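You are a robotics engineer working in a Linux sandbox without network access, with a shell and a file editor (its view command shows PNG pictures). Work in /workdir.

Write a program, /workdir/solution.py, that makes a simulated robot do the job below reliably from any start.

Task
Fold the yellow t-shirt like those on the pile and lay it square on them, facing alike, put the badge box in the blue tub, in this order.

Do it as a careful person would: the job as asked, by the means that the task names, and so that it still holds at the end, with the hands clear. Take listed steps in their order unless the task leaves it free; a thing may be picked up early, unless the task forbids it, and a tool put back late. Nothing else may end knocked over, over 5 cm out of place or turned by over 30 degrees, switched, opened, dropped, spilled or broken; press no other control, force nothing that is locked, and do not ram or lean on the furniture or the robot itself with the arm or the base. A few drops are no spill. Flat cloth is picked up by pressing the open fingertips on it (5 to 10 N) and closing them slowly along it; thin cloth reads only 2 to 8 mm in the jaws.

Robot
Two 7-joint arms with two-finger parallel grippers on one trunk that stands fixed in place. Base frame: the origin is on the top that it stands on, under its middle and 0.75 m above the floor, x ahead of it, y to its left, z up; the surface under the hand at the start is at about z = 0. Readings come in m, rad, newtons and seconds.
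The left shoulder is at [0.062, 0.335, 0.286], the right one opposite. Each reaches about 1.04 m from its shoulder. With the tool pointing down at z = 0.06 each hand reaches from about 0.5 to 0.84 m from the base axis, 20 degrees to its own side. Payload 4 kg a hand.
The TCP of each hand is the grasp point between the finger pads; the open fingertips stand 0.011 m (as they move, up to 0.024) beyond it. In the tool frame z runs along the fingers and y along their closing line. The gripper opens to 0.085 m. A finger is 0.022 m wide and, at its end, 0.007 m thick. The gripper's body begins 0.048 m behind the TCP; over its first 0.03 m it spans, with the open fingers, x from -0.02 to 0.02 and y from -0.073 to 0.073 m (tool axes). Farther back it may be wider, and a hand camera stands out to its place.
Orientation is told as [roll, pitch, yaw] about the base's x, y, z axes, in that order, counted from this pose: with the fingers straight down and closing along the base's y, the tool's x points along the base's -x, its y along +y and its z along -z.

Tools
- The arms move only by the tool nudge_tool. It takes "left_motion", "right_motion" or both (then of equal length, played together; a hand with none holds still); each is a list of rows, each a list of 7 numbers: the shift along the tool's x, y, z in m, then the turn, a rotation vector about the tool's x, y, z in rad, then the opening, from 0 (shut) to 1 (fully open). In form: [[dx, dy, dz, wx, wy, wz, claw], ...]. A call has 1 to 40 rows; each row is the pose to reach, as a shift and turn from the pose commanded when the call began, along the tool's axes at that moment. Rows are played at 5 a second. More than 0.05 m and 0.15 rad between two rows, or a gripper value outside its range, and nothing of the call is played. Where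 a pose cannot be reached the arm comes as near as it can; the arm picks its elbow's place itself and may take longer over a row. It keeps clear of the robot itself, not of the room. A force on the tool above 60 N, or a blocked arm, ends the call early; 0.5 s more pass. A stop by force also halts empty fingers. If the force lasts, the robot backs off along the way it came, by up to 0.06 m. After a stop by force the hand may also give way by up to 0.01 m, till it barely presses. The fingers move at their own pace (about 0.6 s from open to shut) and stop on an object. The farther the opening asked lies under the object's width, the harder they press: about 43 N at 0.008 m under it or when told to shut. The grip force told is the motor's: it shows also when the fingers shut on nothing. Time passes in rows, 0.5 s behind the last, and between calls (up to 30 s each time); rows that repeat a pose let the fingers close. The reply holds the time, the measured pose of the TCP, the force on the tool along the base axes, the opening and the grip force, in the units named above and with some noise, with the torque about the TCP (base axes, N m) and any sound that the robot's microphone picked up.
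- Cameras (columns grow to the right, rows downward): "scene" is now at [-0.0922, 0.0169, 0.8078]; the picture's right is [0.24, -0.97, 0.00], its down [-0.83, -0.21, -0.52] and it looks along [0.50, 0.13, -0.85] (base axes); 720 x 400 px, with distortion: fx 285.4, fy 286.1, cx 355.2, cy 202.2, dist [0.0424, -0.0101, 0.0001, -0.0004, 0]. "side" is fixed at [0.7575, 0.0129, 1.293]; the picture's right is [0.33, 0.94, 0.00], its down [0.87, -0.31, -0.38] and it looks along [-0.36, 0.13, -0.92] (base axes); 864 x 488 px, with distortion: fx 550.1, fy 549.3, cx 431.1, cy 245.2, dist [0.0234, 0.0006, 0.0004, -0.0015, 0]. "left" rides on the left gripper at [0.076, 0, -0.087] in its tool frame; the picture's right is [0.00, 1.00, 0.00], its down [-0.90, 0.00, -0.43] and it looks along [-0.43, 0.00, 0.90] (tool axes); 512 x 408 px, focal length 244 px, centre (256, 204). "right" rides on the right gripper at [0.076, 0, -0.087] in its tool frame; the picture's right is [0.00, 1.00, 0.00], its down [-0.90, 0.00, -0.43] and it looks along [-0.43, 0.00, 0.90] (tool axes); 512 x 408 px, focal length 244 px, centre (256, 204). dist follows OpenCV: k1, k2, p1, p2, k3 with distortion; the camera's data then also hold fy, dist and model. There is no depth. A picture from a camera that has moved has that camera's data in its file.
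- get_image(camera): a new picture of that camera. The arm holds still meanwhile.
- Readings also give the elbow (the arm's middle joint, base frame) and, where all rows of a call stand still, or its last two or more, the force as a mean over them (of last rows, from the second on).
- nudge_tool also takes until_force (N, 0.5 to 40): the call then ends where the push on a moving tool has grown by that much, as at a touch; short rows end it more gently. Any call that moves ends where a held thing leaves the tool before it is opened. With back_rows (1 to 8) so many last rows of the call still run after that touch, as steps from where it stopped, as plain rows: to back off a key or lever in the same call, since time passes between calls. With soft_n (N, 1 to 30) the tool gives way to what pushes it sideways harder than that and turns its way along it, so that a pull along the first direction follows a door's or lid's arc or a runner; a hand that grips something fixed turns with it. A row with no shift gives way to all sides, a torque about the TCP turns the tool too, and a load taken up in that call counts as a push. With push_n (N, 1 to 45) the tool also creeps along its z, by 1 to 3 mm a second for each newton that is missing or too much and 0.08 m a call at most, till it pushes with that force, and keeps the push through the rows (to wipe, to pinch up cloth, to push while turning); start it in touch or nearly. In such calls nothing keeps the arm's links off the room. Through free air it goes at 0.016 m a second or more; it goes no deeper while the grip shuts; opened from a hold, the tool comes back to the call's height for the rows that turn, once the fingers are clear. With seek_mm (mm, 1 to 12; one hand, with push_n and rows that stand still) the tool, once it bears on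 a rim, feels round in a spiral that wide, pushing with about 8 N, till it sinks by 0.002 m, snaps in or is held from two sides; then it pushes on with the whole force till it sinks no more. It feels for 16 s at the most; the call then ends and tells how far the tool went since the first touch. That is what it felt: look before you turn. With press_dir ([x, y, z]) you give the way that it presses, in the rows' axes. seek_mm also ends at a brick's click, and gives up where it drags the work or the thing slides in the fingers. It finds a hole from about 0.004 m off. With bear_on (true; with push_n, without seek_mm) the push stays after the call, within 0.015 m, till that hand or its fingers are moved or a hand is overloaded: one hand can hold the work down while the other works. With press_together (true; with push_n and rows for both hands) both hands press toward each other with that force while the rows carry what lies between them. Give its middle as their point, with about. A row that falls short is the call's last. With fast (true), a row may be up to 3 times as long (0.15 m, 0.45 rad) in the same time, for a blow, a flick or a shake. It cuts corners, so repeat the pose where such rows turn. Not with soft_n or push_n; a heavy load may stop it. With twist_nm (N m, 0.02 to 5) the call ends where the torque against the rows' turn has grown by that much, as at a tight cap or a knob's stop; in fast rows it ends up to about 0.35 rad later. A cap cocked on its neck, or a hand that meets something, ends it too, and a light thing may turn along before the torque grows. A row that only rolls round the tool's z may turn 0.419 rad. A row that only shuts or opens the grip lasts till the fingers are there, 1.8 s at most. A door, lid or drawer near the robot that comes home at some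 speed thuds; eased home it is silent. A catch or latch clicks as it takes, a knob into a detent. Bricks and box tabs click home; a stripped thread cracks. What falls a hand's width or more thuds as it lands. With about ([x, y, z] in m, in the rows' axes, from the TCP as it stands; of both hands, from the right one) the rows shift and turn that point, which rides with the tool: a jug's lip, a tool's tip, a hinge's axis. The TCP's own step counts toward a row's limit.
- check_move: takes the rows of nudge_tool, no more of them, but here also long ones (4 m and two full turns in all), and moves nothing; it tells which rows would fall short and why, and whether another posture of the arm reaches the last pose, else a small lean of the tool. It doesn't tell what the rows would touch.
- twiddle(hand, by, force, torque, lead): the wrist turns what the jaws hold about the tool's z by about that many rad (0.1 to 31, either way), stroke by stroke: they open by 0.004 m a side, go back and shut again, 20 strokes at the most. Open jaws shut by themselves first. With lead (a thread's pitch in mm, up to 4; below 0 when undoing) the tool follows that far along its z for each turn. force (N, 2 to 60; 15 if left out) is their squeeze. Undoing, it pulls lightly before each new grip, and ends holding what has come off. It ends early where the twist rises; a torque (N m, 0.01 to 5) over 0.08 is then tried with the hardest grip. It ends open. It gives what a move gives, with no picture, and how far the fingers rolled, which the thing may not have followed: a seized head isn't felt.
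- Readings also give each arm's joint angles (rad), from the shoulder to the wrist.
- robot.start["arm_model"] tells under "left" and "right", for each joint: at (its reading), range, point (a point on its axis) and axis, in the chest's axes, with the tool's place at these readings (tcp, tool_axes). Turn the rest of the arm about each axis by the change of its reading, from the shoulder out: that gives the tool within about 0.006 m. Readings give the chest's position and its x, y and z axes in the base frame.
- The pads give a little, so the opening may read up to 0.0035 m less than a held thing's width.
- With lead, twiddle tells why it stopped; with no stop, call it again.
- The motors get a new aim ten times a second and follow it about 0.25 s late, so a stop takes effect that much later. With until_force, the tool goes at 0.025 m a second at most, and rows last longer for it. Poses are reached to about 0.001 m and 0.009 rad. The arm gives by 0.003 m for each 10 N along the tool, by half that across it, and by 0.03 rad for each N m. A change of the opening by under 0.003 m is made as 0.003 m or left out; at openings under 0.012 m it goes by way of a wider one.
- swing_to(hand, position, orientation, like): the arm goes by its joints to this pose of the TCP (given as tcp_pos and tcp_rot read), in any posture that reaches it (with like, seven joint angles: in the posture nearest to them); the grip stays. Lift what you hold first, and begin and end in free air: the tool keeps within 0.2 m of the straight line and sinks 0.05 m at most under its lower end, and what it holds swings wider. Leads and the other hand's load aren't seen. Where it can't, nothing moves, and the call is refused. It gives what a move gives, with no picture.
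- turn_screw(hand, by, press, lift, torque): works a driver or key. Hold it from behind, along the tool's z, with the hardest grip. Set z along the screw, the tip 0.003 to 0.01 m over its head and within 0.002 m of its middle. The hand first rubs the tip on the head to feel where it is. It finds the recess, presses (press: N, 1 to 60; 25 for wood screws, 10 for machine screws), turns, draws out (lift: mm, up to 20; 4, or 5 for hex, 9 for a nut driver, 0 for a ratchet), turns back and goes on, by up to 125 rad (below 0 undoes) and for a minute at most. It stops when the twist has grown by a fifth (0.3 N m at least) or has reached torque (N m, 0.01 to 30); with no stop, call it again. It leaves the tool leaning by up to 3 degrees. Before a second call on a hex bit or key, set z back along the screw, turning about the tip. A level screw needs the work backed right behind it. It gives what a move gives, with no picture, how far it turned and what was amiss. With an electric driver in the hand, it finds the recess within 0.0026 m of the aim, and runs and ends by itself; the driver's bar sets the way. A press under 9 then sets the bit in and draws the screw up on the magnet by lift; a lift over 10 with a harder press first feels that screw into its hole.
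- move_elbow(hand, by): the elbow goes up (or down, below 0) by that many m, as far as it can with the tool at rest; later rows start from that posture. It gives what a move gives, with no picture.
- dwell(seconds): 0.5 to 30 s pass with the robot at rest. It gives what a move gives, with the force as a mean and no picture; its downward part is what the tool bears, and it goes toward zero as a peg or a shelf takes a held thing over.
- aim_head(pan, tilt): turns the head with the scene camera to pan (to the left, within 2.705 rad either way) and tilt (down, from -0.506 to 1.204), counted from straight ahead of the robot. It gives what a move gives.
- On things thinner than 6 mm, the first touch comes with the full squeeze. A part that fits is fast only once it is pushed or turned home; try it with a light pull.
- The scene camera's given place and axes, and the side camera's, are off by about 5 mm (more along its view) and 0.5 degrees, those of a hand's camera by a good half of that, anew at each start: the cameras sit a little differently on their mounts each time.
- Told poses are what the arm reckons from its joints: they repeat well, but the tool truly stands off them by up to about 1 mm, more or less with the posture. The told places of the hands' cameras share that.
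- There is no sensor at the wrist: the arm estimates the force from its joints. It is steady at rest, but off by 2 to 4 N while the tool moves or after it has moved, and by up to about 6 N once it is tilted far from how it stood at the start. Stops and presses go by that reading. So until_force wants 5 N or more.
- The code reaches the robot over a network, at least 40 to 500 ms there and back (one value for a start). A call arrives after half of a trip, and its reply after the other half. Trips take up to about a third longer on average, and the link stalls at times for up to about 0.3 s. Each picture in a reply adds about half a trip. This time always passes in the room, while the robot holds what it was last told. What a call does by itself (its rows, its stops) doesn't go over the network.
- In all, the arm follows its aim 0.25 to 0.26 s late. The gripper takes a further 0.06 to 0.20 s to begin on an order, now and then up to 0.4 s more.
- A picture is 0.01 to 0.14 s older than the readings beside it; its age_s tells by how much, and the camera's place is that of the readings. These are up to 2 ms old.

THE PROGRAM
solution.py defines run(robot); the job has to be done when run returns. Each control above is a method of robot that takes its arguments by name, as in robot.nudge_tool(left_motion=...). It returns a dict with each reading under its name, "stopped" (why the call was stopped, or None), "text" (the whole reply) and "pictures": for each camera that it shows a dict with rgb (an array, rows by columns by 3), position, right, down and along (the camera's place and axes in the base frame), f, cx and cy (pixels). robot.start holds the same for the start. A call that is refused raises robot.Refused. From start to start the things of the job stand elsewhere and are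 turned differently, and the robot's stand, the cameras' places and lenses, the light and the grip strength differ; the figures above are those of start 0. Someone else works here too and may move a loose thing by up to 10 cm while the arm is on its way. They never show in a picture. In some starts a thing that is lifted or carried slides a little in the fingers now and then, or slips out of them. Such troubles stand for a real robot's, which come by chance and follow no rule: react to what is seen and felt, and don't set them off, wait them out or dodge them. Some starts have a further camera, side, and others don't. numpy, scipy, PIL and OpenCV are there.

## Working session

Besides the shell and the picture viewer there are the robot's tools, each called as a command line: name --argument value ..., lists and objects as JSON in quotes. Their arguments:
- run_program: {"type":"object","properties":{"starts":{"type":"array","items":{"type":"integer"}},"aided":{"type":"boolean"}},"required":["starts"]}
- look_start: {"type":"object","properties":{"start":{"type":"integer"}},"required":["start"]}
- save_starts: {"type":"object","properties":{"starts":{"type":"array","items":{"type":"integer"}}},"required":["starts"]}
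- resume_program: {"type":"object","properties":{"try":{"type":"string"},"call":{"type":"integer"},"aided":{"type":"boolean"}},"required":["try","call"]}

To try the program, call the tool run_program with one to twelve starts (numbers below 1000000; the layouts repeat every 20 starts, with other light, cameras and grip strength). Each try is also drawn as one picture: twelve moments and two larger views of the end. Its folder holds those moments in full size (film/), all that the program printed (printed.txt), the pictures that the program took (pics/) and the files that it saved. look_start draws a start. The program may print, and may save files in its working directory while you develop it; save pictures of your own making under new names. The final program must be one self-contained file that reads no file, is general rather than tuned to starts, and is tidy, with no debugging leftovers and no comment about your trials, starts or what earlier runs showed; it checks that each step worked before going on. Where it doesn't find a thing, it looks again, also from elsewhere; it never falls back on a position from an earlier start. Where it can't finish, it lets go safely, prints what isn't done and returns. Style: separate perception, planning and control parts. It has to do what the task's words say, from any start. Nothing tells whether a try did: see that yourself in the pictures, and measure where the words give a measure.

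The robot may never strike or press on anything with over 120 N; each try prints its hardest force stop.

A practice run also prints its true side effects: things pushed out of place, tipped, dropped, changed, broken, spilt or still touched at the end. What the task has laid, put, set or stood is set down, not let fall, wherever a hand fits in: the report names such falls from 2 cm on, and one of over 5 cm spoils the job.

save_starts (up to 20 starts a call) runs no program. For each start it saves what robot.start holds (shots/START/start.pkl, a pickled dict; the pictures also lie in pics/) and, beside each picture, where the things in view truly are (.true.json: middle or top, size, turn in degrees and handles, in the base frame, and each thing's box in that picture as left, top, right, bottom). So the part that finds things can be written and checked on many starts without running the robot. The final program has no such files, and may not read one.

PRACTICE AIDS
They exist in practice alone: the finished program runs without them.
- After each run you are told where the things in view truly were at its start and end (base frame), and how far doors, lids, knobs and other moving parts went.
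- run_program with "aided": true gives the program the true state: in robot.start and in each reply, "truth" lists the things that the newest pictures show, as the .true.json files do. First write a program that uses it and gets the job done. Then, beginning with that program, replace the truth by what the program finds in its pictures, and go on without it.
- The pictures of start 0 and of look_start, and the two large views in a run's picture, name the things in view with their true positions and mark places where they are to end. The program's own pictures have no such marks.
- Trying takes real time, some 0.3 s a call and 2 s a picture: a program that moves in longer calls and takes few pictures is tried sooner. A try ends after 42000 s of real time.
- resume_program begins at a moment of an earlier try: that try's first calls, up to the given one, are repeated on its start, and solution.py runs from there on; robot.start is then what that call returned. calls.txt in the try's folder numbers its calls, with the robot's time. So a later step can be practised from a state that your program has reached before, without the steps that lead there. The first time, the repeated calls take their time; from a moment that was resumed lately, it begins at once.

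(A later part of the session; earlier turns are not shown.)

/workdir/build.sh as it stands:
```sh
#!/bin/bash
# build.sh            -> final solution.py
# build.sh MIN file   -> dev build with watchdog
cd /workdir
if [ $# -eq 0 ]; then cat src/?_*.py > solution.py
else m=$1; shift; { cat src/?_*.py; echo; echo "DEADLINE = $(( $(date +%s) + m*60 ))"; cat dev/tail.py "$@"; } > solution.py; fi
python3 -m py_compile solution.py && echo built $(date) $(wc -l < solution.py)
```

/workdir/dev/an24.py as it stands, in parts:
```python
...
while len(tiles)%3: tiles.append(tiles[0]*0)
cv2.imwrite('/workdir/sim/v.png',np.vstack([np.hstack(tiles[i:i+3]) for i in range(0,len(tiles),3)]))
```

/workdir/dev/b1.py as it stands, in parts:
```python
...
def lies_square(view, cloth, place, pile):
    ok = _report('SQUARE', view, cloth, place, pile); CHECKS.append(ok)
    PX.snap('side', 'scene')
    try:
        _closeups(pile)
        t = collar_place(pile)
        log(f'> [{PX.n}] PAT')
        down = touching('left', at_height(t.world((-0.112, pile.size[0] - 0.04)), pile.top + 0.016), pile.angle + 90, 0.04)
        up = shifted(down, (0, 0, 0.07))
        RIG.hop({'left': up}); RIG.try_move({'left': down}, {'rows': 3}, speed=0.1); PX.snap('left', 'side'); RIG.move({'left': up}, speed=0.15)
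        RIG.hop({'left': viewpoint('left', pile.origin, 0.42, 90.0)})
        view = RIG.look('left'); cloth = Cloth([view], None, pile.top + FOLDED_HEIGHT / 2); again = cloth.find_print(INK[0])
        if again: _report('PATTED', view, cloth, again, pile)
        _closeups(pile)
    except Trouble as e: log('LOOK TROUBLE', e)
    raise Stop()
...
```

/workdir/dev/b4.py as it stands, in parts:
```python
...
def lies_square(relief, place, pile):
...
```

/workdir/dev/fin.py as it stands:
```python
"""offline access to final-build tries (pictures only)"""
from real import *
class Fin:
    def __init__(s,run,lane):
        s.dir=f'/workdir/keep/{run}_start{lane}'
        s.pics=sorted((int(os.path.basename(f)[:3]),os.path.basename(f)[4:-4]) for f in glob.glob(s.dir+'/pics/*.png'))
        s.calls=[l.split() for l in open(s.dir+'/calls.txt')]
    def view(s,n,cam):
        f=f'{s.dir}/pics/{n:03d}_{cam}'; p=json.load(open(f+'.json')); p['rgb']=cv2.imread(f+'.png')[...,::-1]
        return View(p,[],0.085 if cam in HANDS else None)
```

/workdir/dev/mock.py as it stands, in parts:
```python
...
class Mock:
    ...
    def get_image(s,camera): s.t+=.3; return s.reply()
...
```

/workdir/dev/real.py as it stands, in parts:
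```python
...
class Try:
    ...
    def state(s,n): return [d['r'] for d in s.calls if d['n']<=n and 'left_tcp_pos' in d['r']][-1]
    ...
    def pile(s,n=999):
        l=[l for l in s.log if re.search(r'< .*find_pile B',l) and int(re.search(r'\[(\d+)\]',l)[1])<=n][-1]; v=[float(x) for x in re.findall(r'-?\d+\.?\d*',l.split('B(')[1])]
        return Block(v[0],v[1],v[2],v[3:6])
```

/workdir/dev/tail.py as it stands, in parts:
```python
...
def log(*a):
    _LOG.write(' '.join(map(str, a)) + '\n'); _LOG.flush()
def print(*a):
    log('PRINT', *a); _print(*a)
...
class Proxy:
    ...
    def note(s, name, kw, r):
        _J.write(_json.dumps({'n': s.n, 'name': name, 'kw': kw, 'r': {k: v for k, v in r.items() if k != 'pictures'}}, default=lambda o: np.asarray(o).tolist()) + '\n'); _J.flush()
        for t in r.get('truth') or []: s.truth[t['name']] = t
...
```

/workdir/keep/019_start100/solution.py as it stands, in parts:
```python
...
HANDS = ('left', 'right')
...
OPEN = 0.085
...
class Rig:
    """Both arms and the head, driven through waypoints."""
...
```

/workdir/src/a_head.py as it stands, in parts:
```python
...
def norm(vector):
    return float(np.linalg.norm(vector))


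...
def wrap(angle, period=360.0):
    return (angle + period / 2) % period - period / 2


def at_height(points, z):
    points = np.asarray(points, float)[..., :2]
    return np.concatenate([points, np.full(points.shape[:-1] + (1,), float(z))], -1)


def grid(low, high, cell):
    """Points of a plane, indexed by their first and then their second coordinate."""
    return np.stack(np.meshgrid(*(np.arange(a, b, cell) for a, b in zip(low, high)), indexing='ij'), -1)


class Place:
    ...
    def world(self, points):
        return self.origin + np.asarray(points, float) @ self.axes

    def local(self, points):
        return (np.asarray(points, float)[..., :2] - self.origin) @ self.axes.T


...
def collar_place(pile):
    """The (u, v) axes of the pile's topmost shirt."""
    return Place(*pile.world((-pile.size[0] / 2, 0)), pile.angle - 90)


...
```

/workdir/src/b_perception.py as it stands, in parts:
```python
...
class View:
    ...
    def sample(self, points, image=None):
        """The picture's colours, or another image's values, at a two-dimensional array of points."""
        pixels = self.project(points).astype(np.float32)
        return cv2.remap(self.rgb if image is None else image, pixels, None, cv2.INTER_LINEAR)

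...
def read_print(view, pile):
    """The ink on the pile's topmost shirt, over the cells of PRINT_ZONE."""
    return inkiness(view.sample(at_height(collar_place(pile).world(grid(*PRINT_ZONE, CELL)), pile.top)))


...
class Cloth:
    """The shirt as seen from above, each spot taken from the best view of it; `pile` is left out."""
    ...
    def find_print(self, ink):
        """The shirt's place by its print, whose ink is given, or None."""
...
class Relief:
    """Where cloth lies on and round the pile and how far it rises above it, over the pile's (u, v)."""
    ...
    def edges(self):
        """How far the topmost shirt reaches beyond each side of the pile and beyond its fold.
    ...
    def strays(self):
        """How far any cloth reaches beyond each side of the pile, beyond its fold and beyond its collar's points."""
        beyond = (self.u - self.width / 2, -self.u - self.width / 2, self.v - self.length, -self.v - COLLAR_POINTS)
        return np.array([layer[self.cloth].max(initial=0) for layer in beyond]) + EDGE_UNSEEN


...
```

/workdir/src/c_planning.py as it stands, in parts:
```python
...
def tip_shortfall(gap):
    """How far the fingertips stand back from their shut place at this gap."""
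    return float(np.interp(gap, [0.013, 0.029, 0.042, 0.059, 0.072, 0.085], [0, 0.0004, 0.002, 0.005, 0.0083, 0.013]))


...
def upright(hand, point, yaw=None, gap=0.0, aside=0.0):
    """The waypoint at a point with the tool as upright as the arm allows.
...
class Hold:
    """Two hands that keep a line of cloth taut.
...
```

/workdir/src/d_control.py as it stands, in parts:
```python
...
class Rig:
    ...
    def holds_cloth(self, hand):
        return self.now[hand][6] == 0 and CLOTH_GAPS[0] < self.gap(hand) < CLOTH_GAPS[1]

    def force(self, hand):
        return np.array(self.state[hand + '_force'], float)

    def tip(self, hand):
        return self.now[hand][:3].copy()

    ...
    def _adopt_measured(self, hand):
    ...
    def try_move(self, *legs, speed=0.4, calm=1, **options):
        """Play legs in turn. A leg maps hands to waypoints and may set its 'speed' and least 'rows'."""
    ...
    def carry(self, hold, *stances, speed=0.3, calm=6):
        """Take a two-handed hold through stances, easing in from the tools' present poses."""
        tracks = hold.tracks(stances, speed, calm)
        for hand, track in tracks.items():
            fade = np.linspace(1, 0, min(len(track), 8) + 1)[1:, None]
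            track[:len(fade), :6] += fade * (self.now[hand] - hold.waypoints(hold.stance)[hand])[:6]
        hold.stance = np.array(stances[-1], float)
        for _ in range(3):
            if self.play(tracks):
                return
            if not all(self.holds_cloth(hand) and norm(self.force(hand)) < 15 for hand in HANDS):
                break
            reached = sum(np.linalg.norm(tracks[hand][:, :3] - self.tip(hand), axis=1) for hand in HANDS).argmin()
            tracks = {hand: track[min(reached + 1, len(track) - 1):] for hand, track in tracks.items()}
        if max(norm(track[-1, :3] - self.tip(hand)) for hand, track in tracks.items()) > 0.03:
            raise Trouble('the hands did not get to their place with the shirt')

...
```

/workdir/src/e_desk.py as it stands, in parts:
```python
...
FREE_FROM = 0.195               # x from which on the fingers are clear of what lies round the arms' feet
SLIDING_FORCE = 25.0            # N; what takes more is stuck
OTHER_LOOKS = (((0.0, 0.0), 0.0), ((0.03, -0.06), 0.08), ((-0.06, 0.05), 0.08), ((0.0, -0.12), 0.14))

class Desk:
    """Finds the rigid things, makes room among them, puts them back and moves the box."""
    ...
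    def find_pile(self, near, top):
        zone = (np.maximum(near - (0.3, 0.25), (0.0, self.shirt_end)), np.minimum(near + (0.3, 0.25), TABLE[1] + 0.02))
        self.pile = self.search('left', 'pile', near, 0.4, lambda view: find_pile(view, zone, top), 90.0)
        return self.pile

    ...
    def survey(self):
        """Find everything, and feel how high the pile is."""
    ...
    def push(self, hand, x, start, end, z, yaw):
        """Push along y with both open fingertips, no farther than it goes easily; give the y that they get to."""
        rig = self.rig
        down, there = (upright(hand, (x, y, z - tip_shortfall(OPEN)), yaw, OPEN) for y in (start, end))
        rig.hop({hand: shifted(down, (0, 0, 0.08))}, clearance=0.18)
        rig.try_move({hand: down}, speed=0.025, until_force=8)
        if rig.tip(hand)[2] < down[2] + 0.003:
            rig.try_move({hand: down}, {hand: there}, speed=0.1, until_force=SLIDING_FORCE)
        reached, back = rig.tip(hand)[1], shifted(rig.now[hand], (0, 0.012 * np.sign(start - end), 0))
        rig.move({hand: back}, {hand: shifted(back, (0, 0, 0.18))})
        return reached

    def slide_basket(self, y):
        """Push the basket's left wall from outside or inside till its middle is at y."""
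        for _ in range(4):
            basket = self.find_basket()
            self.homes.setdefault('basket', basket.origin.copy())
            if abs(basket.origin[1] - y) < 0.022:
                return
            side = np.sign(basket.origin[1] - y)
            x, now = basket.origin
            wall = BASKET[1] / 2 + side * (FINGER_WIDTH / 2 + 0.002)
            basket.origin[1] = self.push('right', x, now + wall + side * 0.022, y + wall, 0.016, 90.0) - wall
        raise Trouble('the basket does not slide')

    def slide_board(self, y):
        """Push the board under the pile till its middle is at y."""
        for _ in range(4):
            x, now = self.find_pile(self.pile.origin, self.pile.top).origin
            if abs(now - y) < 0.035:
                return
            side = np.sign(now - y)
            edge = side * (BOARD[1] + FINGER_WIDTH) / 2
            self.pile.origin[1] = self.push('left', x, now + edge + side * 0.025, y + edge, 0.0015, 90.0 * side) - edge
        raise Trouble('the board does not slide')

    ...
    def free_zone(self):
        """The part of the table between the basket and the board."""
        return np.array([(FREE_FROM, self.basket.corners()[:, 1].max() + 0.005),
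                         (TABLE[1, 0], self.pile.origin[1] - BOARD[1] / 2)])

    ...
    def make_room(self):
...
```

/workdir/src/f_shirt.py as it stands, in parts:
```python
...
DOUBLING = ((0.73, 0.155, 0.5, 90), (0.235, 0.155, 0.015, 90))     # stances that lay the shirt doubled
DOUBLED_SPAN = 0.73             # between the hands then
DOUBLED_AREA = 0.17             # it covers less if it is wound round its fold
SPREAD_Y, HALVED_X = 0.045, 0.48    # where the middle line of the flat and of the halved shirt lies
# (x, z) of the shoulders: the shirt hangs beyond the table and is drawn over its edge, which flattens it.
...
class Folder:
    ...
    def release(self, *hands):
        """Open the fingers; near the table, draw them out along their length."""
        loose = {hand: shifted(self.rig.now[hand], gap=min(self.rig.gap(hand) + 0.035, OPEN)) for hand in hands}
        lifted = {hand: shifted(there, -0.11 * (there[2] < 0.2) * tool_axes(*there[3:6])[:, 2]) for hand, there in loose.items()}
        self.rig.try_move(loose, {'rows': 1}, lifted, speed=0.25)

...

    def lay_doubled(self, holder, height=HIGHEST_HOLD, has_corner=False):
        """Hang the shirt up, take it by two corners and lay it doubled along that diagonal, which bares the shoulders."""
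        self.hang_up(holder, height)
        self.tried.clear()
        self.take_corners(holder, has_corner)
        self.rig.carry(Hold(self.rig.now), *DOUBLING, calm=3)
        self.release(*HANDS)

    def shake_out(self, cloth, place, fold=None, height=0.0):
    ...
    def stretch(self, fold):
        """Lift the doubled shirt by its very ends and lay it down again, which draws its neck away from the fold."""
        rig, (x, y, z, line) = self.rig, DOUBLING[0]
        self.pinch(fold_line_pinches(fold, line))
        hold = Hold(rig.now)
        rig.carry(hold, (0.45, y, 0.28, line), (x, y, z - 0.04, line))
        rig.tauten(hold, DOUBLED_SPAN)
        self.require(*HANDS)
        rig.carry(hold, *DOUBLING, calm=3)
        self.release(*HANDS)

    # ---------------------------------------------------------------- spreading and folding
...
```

```bash
cd /workdir; python3 - <<'E'
def sub(f,a,b):
    s=open(f).read(); assert s.count(a)==1,(f,a,s.count(a)); open(f,'w').write(s.replace(a,b))
# plain pushes again, but a stop is not fatal
sub('src/e_desk.py',"SLIDING_FORCE = 25.0            # N; what takes more is stuck\n","")
sub('src/e_desk.py',"speed=0.1, until_force=SLIDING_FORCE)","speed=0.1)")
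sub('src/e_desk.py',"both open fingertips, no farther than it goes easily; give","both open fingertips; give")
# never go on with a carry that met something
sub('src/d_control.py',"""            if not all(self.holds_cloth(hand) and norm(self.force(hand)) < 15 for hand in HANDS):
                break
""","""            if self.overloaded() or not all(self.holds_cloth(hand) for hand in HANDS):
                break
""")
sub('src/d_control.py',"""    def tip(self, hand):
""","""    def overloaded(self):
        return 'force' in (self.state['stopped'] or '') or max(norm(self.force(hand)) for hand in HANDS) > 15

    def tip(self, hand):
""")
# lay the doubled shirt between basket and board
sub('src/f_shirt.py',"""DOUBLED_SPAN = 0.73             # between the hands then
""","""DOUBLED_SPAN = 0.73             # between the hands then
FINGER_ROOM = 0.02              # from the middle of a fingertip to the end of the free part of the table
""")
sub('src/f_shirt.py',"""    def lay_doubled(self, holder""","""    def lay_across(self, hold):
        \"\"\"Lay the shirt doubled along the line of a hold, whose hands come down between the basket and the board.\"\"\"
        right, left = self.desk.free_zone()[:, 1] + (FINGER_ROOM, -FINGER_ROOM)
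        hold.span = min(hold.span, left - right)
        middle = np.clip(DOUBLING[0][1], right + hold.span / 2, left - hold.span / 2)
        self.rig.carry(hold, *((x, middle, z, line) for x, _, z, line in DOUBLING), calm=3)
        self.release(*HANDS)

    def lay_doubled(self, holder""")
sub('src/f_shirt.py',"""        self.rig.carry(Hold(self.rig.now), *DOUBLING, calm=3)
        self.release(*HANDS)
""","""        self.lay_across(Hold(self.rig.now))
""")
sub('src/f_shirt.py',"""        rig.carry(hold, *DOUBLING, calm=3)
        self.release(*HANDS)
""","""        self.lay_across(hold)
""")
E
cat > dev/p0.py <<'E'
def dev_run(robot):
    log('start', robot.start['t'])
E
./build.sh 30 dev/p0.py
```

```text
built Sat Jan 2 21:25:40 UTC 2027 1713
```

resume_program --try "019_start108" --call 1 --aided true

```text
start 108: the program ran to its end; ended at 8 s after 0 calls; force stops 0; side effects: none; picture: runs/020_start108/film.png
truly, at the start (base frame, m): yellow t-shirt middle [0.391, -0.126, 0.05], its own corners (two of the hem, then the upper outer ends) [[0.354, -0.225, 0.006], [0.37, -0.194, 0.006], [0.435, -0.221, 0.035], [0.422, -0.221, 0.008]], the middle of its top edge [0.411, -0.066, 0.083], 12% lying open; badge box middle [0.653, 0.507, 0.019], turned -117.0 degrees; fair tub top [0.662, 0.683, 0.004], turned 94.0 degrees; shirt basket middle [0.397, -0.123, 0.03], turned 93.0 degrees; yellow plug middle [0.147, 0.425, 0.012], turned -91.0 degrees
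truly, at the end (base frame, m): yellow t-shirt middle [0.391, -0.126, 0.05], its own corners (two of the hem, then the upper outer ends) [[0.354, -0.225, 0.006], [0.37, -0.194, 0.006], [0.435, -0.221, 0.035], [0.422, -0.221, 0.008]], the middle of its top edge [0.411, -0.066, 0.083], 12% lying open; badge box middle [0.653, 0.507, 0.019], turned -117.0 degrees; fair tub top [0.662, 0.683, 0.004], turned 94.0 degrees; yellow plug middle [0.147, 0.425, 0.012], turned -91.0 degrees; shirt basket middle [0.397, -0.123, 0.03], turned 93.0 degrees
```

```bash
cd /workdir; cp keep/019_start108/solution.py solution.py; ls runs | tail -3
```

```text
019_start110
019_start111
020_start108
```

```bash
cd /workdir; cat > dev/p1.py <<'E'
def where(robot, cam='side'):
    r = robot.get_image(camera=cam)
    log('   TRUTH', [(t['name'][:6], t.get('middle'), t.get('turned', t.get('turn'))) for t in r.get('truth') or [] if t['name'] in ('shirt board', 'folded yellow t-shirt')])
def dev_run(robot):
    rig = Rig(robot); tip = rig.tip('left'); log('tip', tip, robot.start['left_joint angles'], robot.start['left_force'])
    x = tip[0]; z = 0.0015 - tip_shortfall(OPEN)
    down = upright('left', (x, tip[1], z), 90.0, OPEN); rig.now['left'] = down.copy(); rig._adopt_measured('left')
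    where(robot)
    there = upright('left', (x, 0.585, z), 90.0, OPEN)
    for k in range(1, 10):
        goal = down + (there - down) * k / 9
        rig.try_move(*([{'left': down}] if k == 1 else []), {'left': goal}, speed=0.1, until_force=25)
        log('   rot', rig.state['left_tcp_rot'], rig.state['left_tcp_pos'], rig.state['left_wrist_torque'])
        where(robot)
E
./build.sh 60 dev/p1.py
```

```text
built Sat Jan 2 21:27:00 UTC 2027 1725
```

resume_program --try "019_start108" --call 94 --aided true

```text
start 108: the program ran to its end; ended at 240 s after 19 calls; force stops 0; side effects: shirt board was pushed out of place; shirt basket was pushed out of place; shirt board is still touched; picture: runs/021_start108/film.png
truly, at the start (base frame, m): yellow t-shirt middle [0.391, -0.126, 0.05], its own corners (two of the hem, then the upper outer ends) [[0.354, -0.225, 0.006], [0.37, -0.194, 0.006], [0.435, -0.221, 0.035], [0.422, -0.221, 0.008]], the middle of its top edge [0.411, -0.066, 0.083], 12% lying open; badge box middle [0.653, 0.507, 0.019], turned -117.0 degrees; fair tub top [0.662, 0.683, 0.004], turned 94.0 degrees; shirt basket middle [0.397, -0.123, 0.03], turned 93.0 degrees; yellow plug middle [0.147, 0.425, 0.012], turned -91.0 degrees
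truly, at the end (base frame, m): yellow t-shirt middle [0.476, 0.05, 0.007], its own corners (two of the hem, then the upper outer ends) [[0.713, -0.078, 0.002], [0.245, -0.087, 0.003], [0.229, 0.021, 0.001], [0.747, -0.008, -0.002]], the middle of its top edge [0.475, -0.143, 0.002], 51% lying open; badge box middle [0.653, 0.507, 0.019], turned -117.0 degrees; fair tub top [0.662, 0.683, 0.004], turned 94.0 degrees; folded yellow t-shirt middle [0.375, 0.427, 0.035], turned 86.0 degrees; shirt board middle [0.376, 0.421, 0.003], turned 85.0 degrees; folded yellow t-shirt middle [0.37, 0.428, 0.015], turned 84.0 degrees; yellow lead middle [0.147, 0.635, 0.007]; blue lead middle [0.113, 0.665, 0.007]; yellow plug middle [0.147, 0.425, 0.012], turned -91.0 degrees; helper tray middle [0.653, 0.507, 0.005], turned -121.0 degrees; blue plug middle [0.113, 0.455, 0.011], turned -178.0 degrees; blue tub middle [0.662, 0.683, 0.018], turned 94.0 degrees; grey lead middle [0.079, 0.645, 0.007]; lead tray middle [0.062, 0.655, 0.005], turned 90.0 degrees; grey plug middle [0.079, 0.435, 0.011], turned -178.0 degrees; yellow plug middle [0.147, 0.845, 0.011], turned -2.0 degrees
```

```bash
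cd /workdir; cp keep/019_start108/solution.py solution.py; grep -v "get_image" runs/021_start108/log.txt | cut -c1-260
```

```text
LANE 108 Sat Jan  2 21:52:27 2027
tip [ 0.377  0.925 -0.011] [-1.204, 1.201, -0.372, 0.81, 0.377, 1.182, -0.654] [-1.1, 2.4, -0.3]
   TRUTH [('folded', None, None), ('shirt ', None, None), ('folded', None, None)]
   [2] nudge_tool 3 {'until_force': 25} t=220.3 dt=2.7 real=4 21:52 
        l [0.377 0.89  0.014] F[-1.1  6.8 -0.7] w=0.0851 g=0.1 q[-1.2  1.1 -0.4  1.   0.4  1.1 -0.7]
   rot [-0.002, 0.009, -1.565] [0.3767, 0.8904, 0.014] [-0.25, 0.11, -0.03]
   TRUTH [('folded', None, None), ('shirt ', None, None), ('folded', None, None)]
   [4] nudge_tool 3 {'until_force': 25} t=222.8 dt=2.5 real=6 21:52 
        l [0.379 0.848 0.015] F[-0.7  3.9  3.1] w=0.0857 g=0.7 q[-1.2  1.  -0.4  1.2  0.4  1.  -0.8]
   rot [-0.01, 0.0, -1.571] [0.3786, 0.8482, 0.0151] [-0.17, 0.34, 0.01]
   TRUTH [('folded', None, None), ('folded', None, None), ('shirt ', None, None)]
   [6] nudge_tool 2 {'until_force': 25} t=225.2 dt=2.4 real=5 21:52 
        l [0.378 0.812 0.013] F[-1.9  2.2  5.4] w=0.086 g=0.4 q[-1.2  1.  -0.4  1.3  0.4  0.9 -0.9]
   rot [-0.012, 0.0, -1.573] [0.3783, 0.8116, 0.0131] [-0.34, 0.23, -0.04]
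   TRUTH [('folded', None, None), ('folded', None, None), ('shirt ', None, None)]
   [8] nudge_tool 2 {'until_force': 25} t=227.7 dt=2.5 real=5 21:52 
        l [0.378 0.778 0.013] F[0.1 8.5 5.3] w=0.0857 g=0.0 q[-1.2  0.9 -0.4  1.5  0.4  0.8 -0.9]
   rot [-0.002, 0.017, -1.572] [0.3775, 0.7781, 0.0132] [-0.16, 0.15, -0.02]
   TRUTH [('folded', None, None), ('folded', None, None), ('shirt ', None, None)]
   [10] nudge_tool 3 {'until_force': 25} t=230.3 dt=2.6 real=6 21:52 
        l [0.378 0.734 0.013] F[0.2 3.9 7.7] w=0.0857 g=0.0 q[-1.1  0.9 -0.3  1.6  0.4  0.7 -1. ]
   rot [-0.009, 0.0, -1.571] [0.378, 0.7338, 0.0126] [-0.05, 0.38, -0.14]
   TRUTH [('folded', None, None), ('folded', None, None), ('shirt ', None, None)]
   [12] nudge_tool 2 {'until_force': 25} t=232.8 dt=2.5 real=5 21:53 
        l [0.378 0.7   0.013] F[0.6 7.6 7.5] w=0.0857 g=0.0 q[-1.1  0.8 -0.3  1.7  0.4  0.7 -1.1]
   rot [-0.009, 0.005, -1.569] [0.3777, 0.6999, 0.0127] [-0.17, 0.44, -0.08]
   TRUTH [('folded', None, None), ('folded', None, None), ('shirt ', None, None)]
   [14] nudge_tool 2 {'until_force': 25} t=235.3 dt=2.5 real=5 21:53 
        l [0.378 0.663 0.013] F[-0.4 12.5  5.8] w=0.0851 g=0.1 q[-1.   0.8 -0.3  1.8  0.4  0.6 -1.1]
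   rot [-0.004, 0.012, -1.567] [0.3775, 0.6634, 0.0125] [-0.33, 0.36, -0.11]
   TRUTH [('folded', None, None), ('shirt ', None, None), ('folded', None, None)]
   [16] nudge_tool 3 {'until_force': 25} t=237.8 dt=2.5 real=5 21:53 
        l [0.378 0.615 0.012] F[-1.   0.1  8.6] w=0.0857 g=0.0 q[-0.9  0.8 -0.3  1.9  0.4  0.5 -1.2]
   rot [-0.012, -0.002, -1.571] [0.3778, 0.6146, 0.0124] [-0.26, 0.45, -0.05]
   TRUTH [('folded', None, None), ('shirt ', None, None), ('folded', None, None)]
   [18] nudge_tool 2 {'until_force': 25} t=239.9 dt=2.1 real=4 21:53 
        l [0.378 0.589 0.013] F[0.4 7.  9.6] w=0.0851 g=0.0 q[-0.9  0.7 -0.3  2.   0.4  0.5 -1.3]
   rot [0.002, 0.007, -1.574] [0.3776, 0.5891, 0.0127] [-0.3, 0.44, -0.1]
   TRUTH [('folded', None, None), ('shirt ', None, None), ('folded', None, None)]
END 239.9 Sat Jan  2 21:53:25 2027
```

```bash
cd /workdir/dev; python3 - <<'E'
from real import *
import glob
first=True
for d in sorted(glob.glob('/workdir/keep/01[4-8]_*')):
    run,lane=d.split('/')[-1].split('_start')
    try: t=Try(run,int(lane))
    except Exception as e: continue
    seq=[]
    for c in t.calls:
        tr=c['r'].get('truth') or []
        b=[x for x in tr if x['name']=='shirt board']; p=[x for x in tr if x['name']=='folded yellow t-shirt']
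        if b and p:
            if first: print(b[0]); first=False
            k=[k for k in b[0] if k in('middle','position','pos','centre')][0]; tk=[k for k in b[0] if 'turn' in k or 'yaw' in k][0]
            p=min(p,key=lambda x:x[k][2])
            s=(round(b[0][k][0],3),round(b[0][k][1],3),round(b[0][tk]),round(p[k][1]-b[0][k][1],3))
            if not seq or abs(s[1]-seq[-1][1])>0.01: seq.append(s)
    print(run,lane,seq)
E
```

```text
{'name': 'shirt board', 'centre': [0.377, 0.73, 0.003], 'size': [0.32, 0.39, 0.006], 'yaw': 90.0, 'tilt': 0, 'foot_top_z': [0.0, 0.006]}
014 5 [(0.377, 0.73, 90, -0.002), (0.378, 0.389, 90, 0.007)]
014 6 [(0.377, 0.73, 90, -0.002), (0.379, 0.398, 91, 0.006)]
014 7 [(0.377, 0.73, 90, -0.002), (0.377, 0.401, 90, 0.007)]
014 8 [(0.377, 0.73, 90, -0.002), (0.376, 0.391, 90, 0.006)]
014 9 [(0.377, 0.73, 90, -0.002), (0.378, 0.395, 90, 0.006)]
015 0 [(0.378, 0.732, 91, -0.004)]
015 1 [(0.377, 0.73, 90, -0.002), (0.379, 0.408, 90, 0.007)]
015 11 [(0.377, 0.73, 90, -0.002), (0.377, 0.396, 90, 0.005)]
015 2 [(0.377, 0.73, 90, -0.002), (0.379, 0.392, 90, 0.006)]
015 3 [(0.377, 0.73, 90, -0.002), (0.377, 0.402, 90, 0.007)]
015 4 [(0.378, 0.724, 91, -0.003), (0.383, 0.426, 93, -0.008)]
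016 10 [(0.377, 0.73, 90, -0.002), (0.379, 0.389, 90, 0.006), (0.383, 0.722, 89, 0.005)]
016 12 [(0.377, 0.73, 90, -0.002), (0.378, 0.402, 90, 0.006)]
016 13 [(0.377, 0.73, 90, -0.002)]
016 14 [(0.377, 0.73, 90, -0.002), (0.38, 0.395, 91, 0.006)]
016 15 [(0.377, 0.73, 90, -0.002), (0.379, 0.398, 91, 0.006), (0.383, 0.723, 90, -0.002)]
016 16 [(0.377, 0.73, 90, -0.002), (0.378, 0.398, 90, 0.006), (0.381, 0.722, 90, -0.003)]
016 17 [(0.377, 0.73, 90, -0.002), (0.379, 0.402, 90, 0.005)]
016 5 [(0.377, 0.73, 90, -0.002), (0.377, 0.4, 90, 0.007), (0.379, 0.723, 90, -0.003)]
016 6 [(0.377, 0.73, 90, -0.002), (0.379, 0.39, 91, -0.001), (0.385, 0.724, 90, -0.007)]
016 7 [(0.377, 0.73, 90, -0.002), (0.378, 0.395, 90, 0.005)]
016 8 [(0.377, 0.73, 90, -0.002)]
016 9 [(0.377, 0.73, 90, -0.002)]
017 20 [(0.378, 0.732, 91, -0.004), (0.376, 0.391, 90, 0.006), (0.377, 0.725, 90, 0.0), (0.377, 0.391, 90, 0.009), (0.375, 0.725, 90, 0.007)]
017 21 [(0.377, 0.73, 90, -0.002), (0.377, 0.403, 90, 0.006), (0.38, 0.728, 90, -0.004)]
017 22 [(0.377, 0.73, 90, -0.002)]
017 23 [(0.377, 0.73, 90, -0.002), (0.377, 0.395, 90, 0.005), (0.378, 0.724, 90, 0.002)]
017 24 [(0.378, 0.724, 91, -0.003)]
017 25 [(0.377, 0.73, 90, -0.002), (0.378, 0.397, 90, 0.006), (0.381, 0.725, 90, -0.005)]
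017 26 [(0.377, 0.73, 90, -0.002), (0.377, 0.396, 90, 0.004), (0.378, 0.73, 90, 0.003)]
017 27 [(0.377, 0.73, 90, -0.002)]
017 28 [(0.377, 0.73, 90, -0.002), (0.379, 0.4, 90, 0.006), (0.381, 0.726, 90, 0.003)]
017 31 [(0.377, 0.73, 90, -0.002)]
017 38 [(0.378, 0.737, 91, -0.004)]
017 39 [(0.377, 0.73, 90, -0.002), (0.378, 0.391, 90, 0.005)]
018 29 [(0.377, 0.73, 90, -0.002), (0.376, 0.391, 90, 0.006), (0.377, 0.724, 90, 0.006)]
018 30 [(0.377, 0.73, 90, -0.002), (0.377, 0.399, 90, 0.008), (0.38, 0.59, 89, 0.003), (0.379, 0.726, 90, -0.001)]
018 32 [(0.377, 0.73, 90, -0.002), (0.377, 0.395, 90, 0.007), (0.379, 0.726, 90, 0.004)]
018 33 [(0.377, 0.73, 90, -0.002), (0.38, 0.4, 91, 0.007), (0.383, 0.728, 90, -0.002), (0.383, 0.403, 90, 0.007), (0.384, 0.728, 90, -0.003)]
018 34 [(0.377, 0.73, 90, -0.002), (0.377, 0.402, 90, 0.006), (0.379, 0.729, 89, 0.004)]
018 35 [(0.377, 0.73, 90, -0.002), (0.386, 0.401, 93, -0.004), (0.396, 0.723, 89, -0.002)]
018 36 [(0.377, 0.73, 90, -0.002), (0.381, 0.4, 91, 0.005), (0.386, 0.732, 89, -0.005)]
018 37 [(0.377, 0.73, 90, -0.002), (0.379, 0.407, 91, 0.006), (0.379, 0.727, 90, -0.004)]
018 41 [(0.377, 0.73, 90, -0.002), (0.377, 0.396, 90, 0.007), (0.38, 0.729, 90, 0.005)]
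018 42 [(0.377, 0.73, 90, -0.002), (0.378, 0.386, 90, 0.007), (0.38, 0.724, 90, 0.005)]
018 44 [(0.378, 0.724, 91, -0.003), (0.379, 0.397, 90, 0.006), (0.381, 0.715, 90, 0.004)]
018 47 [(0.377, 0.73, 90, -0.002), (0.379, 0.388, 90, 0.006), (0.382, 0.719, 90, 0.004)]
```

```bash
cd /workdir/dev; cat > an30.py <<'E'
"""final-build tries: offline check of every look at the pile; montage of the last one"""
from fin import *
run=sys.argv[1]; lanes=[int(x) for x in sys.argv[2].split(',')]; ims=[]
for l in lanes:
    t=Fin(run,l); P=t.pics; zone=(np.array([0,0.1]),TABLE[1]+0.02)
    lefts=[n for n,c in P if c=='left' and n>0]
    # survey: the last two left pictures of the first run of left pictures that show the pile
    pile0=None
    for n in lefts[:12]:
        p=find_pile(t.view(n,'left'),zone,0.045)
        if p is not None and abs(t.view(n,'left').position[2]-0.5)<0.06: pile0,ink=p,read_print(t.view(n,'left'),p)
    groups=[]
    for i in range(len(P)-3):
        if all(c=='left' for n,c in P[i:i+4]) and P[i][0]>60:
            v=[t.view(n,'left') for n,c in P[i:i+4]]; d=np.array([w.position-v[0].position for w in v])[:,:2]
            if abs(d-(np.array(RELIEF_LOOKS)-RELIEF_LOOKS[0])).max()<0.006: groups.append((i,v))
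    for i,v in groups:
        before=[n for n,c in P[:i] if c=='left'][-1]; pile=find_pile(t.view(before,'left'),(np.array([0,0.235]),TABLE[1]+0.02),0.045)
        if pile is None: print(l,P[i][0],'no pile'); continue
        cloth=Cloth(v[:1],None,pile.top+FOLDED_HEIGHT); place=cloth.find_print(ink); R=Relief(v,pile); tg=collar_place(pile); m=PRINT_ZONE.mean(0)
        if not place: print(l,P[i][0],'no print'); continue
        print(l,P[i][0],'pile',pile.origin,pile.size[:2],'off',tg.local(place.world(m))-m,'ang',round(wrap(place.angle-tg.angle),1),'edges',R.edges().round(3).tolist(),'strays',R.strays(),'rise',np.percentile(R.rise,(95,99.5)),lies_square(R,place,pile))
    pts=at_height(tg.world(grid((-0.2,-0.05),(0.2,0.43),0.00125)),pile.top+0.018)
    im=np.uint8(np.clip(v[0].sample(pts),0,255))[...,::-1].copy()
    box=np.array([(-.143,-0.005),(.143,0.367)]); c=np.rint((box-(-0.2,-0.05))/0.00125).astype(int)
    cv2.rectangle(im,tuple(map(int,c[0,::-1])),tuple(map(int,c[1,::-1])),(255,255,255)); im=im[::-1].copy(); cv2.putText(im,str(l),(4,18),0,.6,(0,255,0),2); ims.append(im)
while len(ims)%4: ims.append(ims[0]*0)
cv2.imwrite('/workdir/sim/v.png',np.vstack([np.hstack(ims[i:i+4]) for i in range(0,len(ims),4)]))
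E
python3 an30.py 019 100,101,102,103,104,105,106,107,108,109,110,111
```

```text
100 282 pile [0.38  0.398] [0.358 0.284] off [-0.008  0.007] ang 3.0 edges [[-0.002, 0.002, 0.006], [0.01, 0.014, 0.018], [0.004, 0.008, 0.01]] strays [0.008 0.02  0.012 0.006] rise [0.027 0.035] False
101 131 pile [0.376 0.407] [0.362 0.286] off [-0.009 -0.008] ang 3.3 edges [[-0.012, -0.001, 0.005], [-0.005, 0.007, 0.011], [0.004, 0.006, 0.01]] strays [0.006 0.011 0.016 0.006] rise [0.037 0.043] True
102 232 pile [0.379 0.407] [0.363 0.285] off [0.001 0.007] ang -0.6 edges [[0.0, 0.005, 0.009], [-0.003, 0.003, 0.005], [-0.003, 0.003, 0.007]] strays [0.011 0.009 0.007 0.006] rise [0.031 0.047] True
103 157 pile [0.379 0.408] [0.368 0.291] off [-0.008 -0.006] ang 1.8 edges [[-0.005, 0.001, 0.004], [0.007, 0.017, 0.023], [-0.006, 0.004, 0.004]] strays [0.009 0.025 0.006 0.006] rise [0.041 0.047] False
104 164 pile [0.376 0.409] [0.364 0.288] off [-0.001  0.014] ang -0.2 edges [[-0.002, -0.0, 0.002], [-0.012, -0.008, -0.004], [-0.002, 0.004, 0.014]] strays [0.006 0.006 0.016 0.006] rise [0.039 0.047] True
105 129 pile [0.382 0.407] [0.365 0.288] off [ 0.014 -0.007] ang 1.7 edges [[0.002, 0.004, 0.006], [-0.009, 0.01, 0.014], [0.001, 0.005, 0.013]] strays [0.006 0.018 0.013 0.006] rise [0.035 0.053] True
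106 383 pile [0.377 0.405] [0.36  0.284] off [ 0.009 -0.001] ang -2.3 edges [[-0.0, 0.004, 0.007], [-0.0, 0.008, 0.012], [-0.006, 0.004, 0.008]] strays [0.01  0.014 0.016 0.006] rise [0.025 0.031] True
107 152 pile [0.376 0.401] [0.362 0.286] off [-0.004  0.008] ang 0.0 edges [[0.007, 0.009, 0.012], [-0.013, 0.001, 0.005], [-0.016, 0.004, 0.008]] strays [0.017 0.007 0.008 0.006] rise [0.025 0.035] True
108 131 pile [0.386 0.399] [0.36  0.284] off [ 0. -0.] ang 0.2 edges [[-0.0, 0.006, 0.01], [-0.006, -0.0, 0.002], [0.008, 0.014, 0.014]] strays [0.01  0.006 0.016 0.006] rise [0.033 0.039] True
109 137 pile [0.378 0.406] [0.363 0.285] off [-0.003 -0.006] ang 1.1 edges [[0.001, 0.003, 0.007], [-0.016, -0.001, 0.003], [-0.001, 0.001, 0.015]] strays [0.011 0.006 0.015 0.006] rise [0.031 0.043] True
110 230 pile [0.371 0.403] [0.363 0.289] off [-0.002 -0.005] ang 2.9 edges [[-0.005, -0.001, 0.005], [-0.001, 0.003, 0.007], [0.005, 0.005, 0.011]] strays [0.006 0.009 0.011 0.006] rise [0.031 0.037] True
111 130 pile [0.381 0.409] [0.364 0.287] off [0.001 0.003] ang 1.7 edges [[0.002, 0.006, 0.01], [0.004, 0.008, 0.012], [0.002, 0.008, 0.014]] strays [0.012 0.012 0.016 0.006] rise [0.033 0.039] True
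111 216 pile [0.381 0.41 ] [0.365 0.288] off [-0.006  0.001] ang 2.5 edges [[0.0, 0.002, 0.006], [0.002, 0.006, 0.008], [-0.001, 0.005, 0.009]] strays [0.008 0.01  0.009 0.006] rise [0.029 0.045] True
```

View /workdir/sim/v.png

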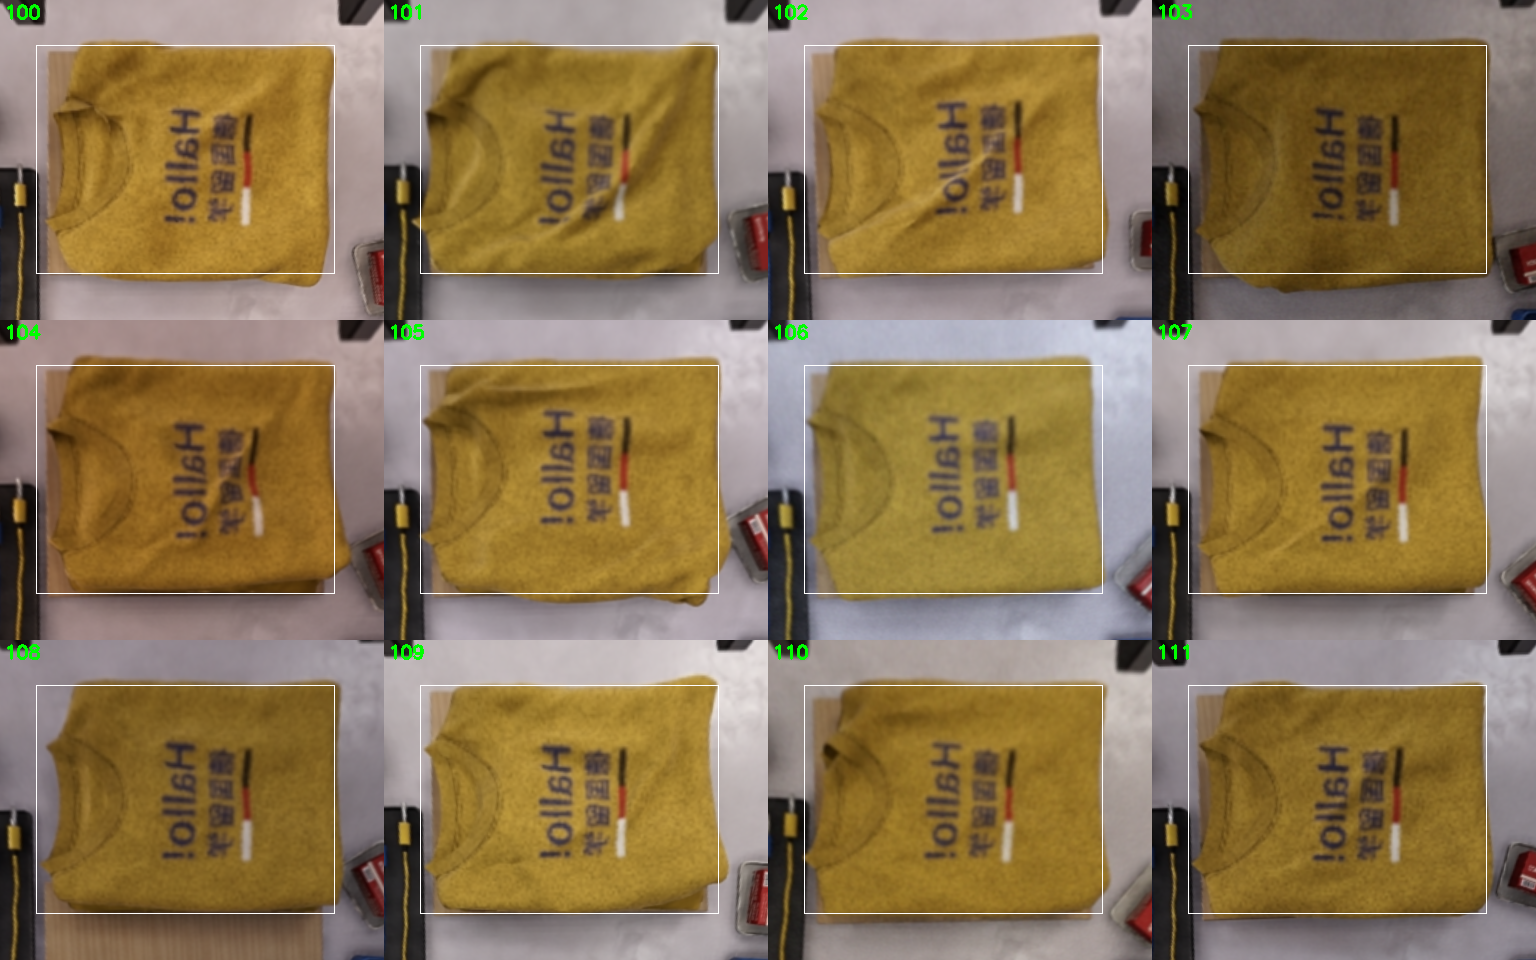

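```bash
cd /workdir; python3 - <<'E'
def sub(f,a,b):
    s=open(f).read(); assert s.count(a)==1,(f,a,s.count(a)); open(f,'w').write(s.replace(a,b))
sub('src/e_desk.py','''        down, there = (upright(hand, (x, y, z - tip_shortfall(OPEN)), yaw, OPEN) for y in (start, end))
''','''        way = np.sign(end - start)
        down, against, there = (upright(hand, (x, y, height - tip_shortfall(OPEN)), yaw, OPEN)
                                for y, height in ((start, z + SINK), (start + way * RUN_UP, z), (end, z)))
''')
sub('src/e_desk.py',"rig.try_move({hand: down}, {hand: there}, speed=0.1)","rig.try_move({hand: down}, {hand: against, 'rows': 3}, {hand: there}, speed=0.1)")
sub('src/e_desk.py',"(0, 0.012 * np.sign(start - end), 0))","(0, -0.012 * way, SINK))")
sub('src/e_desk.py',"now + wall + side * 0.022, y + wall, 0.016, 90.0)","now + wall + side * RUN_UP, y + wall, 0.014, 90.0)")
sub('src/e_desk.py',"now + edge + side * 0.025, y + edge, 0.0015, 90.0 * side)","now + edge + side * RUN_UP, y + edge, BOARD_PUSH, 90.0 * side)")
sub('src/e_desk.py',"OTHER_LOOKS = (","RUN_UP, SINK = 0.024, 0.002     # the fingers come down so far from what they push, and sink so much on the way to it\nBOARD_PUSH = -0.0005            # z of the fingertips at the thin board: they brush the table\nOTHER_LOOKS = (")
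E
cat > dev/p2.py <<'E'
def dev_run(robot):
    global BOARD_PUSH, SINK
    rig = Rig(robot); desk = Desk(rig); desk.survey(); desk.slide_basket = lambda y: None; desk.make_room()
    def state():
        tr = [d for d in LAST[0].get('truth') or []]
        b = [t for t in tr if t['name'] == 'shirt board']; p = [t for t in tr if t['name'] == 'folded yellow t-shirt']
        if not b or not p: return None
        p = min(p, key=lambda t: t['centre'][2]); return b[0]['centre'][0], b[0]['centre'][1], b[0]['yaw'], round(p['centre'][1] - b[0]['centre'][1], 3)
    LAST = [None]; note = robot.note
    def noted(name, kw, r):
        note(name, kw, r)
        if name == 'get_image': LAST[0] = r
        if name == 'nudge_tool' and len(kw.get('left_motion', [])) > 15 and not kw.get('until_force') and r['left_tcp_pos'][2] < 0.03:
            log('SLID', BOARD_PUSH, 'z', r['left_tcp_pos'][2], 'F', r['left_force'], r['stopped'])
    robot.note = noted
    for k in range(6):
        BOARD_PUSH = (0.0015, -0.0005, -0.002)[(k + LANE) % 3]; SINK = 0.0015 - BOARD_PUSH
        for y in (0.40, desk.homes['pile'][1]):
            desk.slide_board(y); log('RESULT', BOARD_PUSH, 'out' if y < .5 else 'home', state())
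E
./build.sh 50 dev/p2.py; sed -n 84,100p src/e_desk.py
```

```text
built Sat Jan 2 21:56:24 UTC 2027 1734
    def push(self, hand, x, start, end, z, yaw):
        """Push along y with both open fingertips; give the y that they get to."""
        rig = self.rig
        way = np.sign(end - start)
        down, against, there = (upright(hand, (x, y, height - tip_shortfall(OPEN)), yaw, OPEN)
                                for y, height in ((start, z + SINK), (start + way * RUN_UP, z), (end, z)))
        rig.hop({hand: shifted(down, (0, 0, 0.08))}, clearance=0.18)
        rig.try_move({hand: down}, speed=0.025, until_force=8)
        if rig.tip(hand)[2] < down[2] + 0.003:
            rig.try_move({hand: down}, {hand: against, 'rows': 3}, {hand: there}, speed=0.1)
        reached, back = rig.tip(hand)[1], shifted(rig.now[hand], (0, -0.012 * way, SINK))
        rig.move({hand: back}, {hand: shifted(back, (0, 0, 0.18))})
        return reached

    def slide_basket(self, y):
        """Push the basket's left wall from outside or inside till its middle is at y."""
        for _ in range(4):
```

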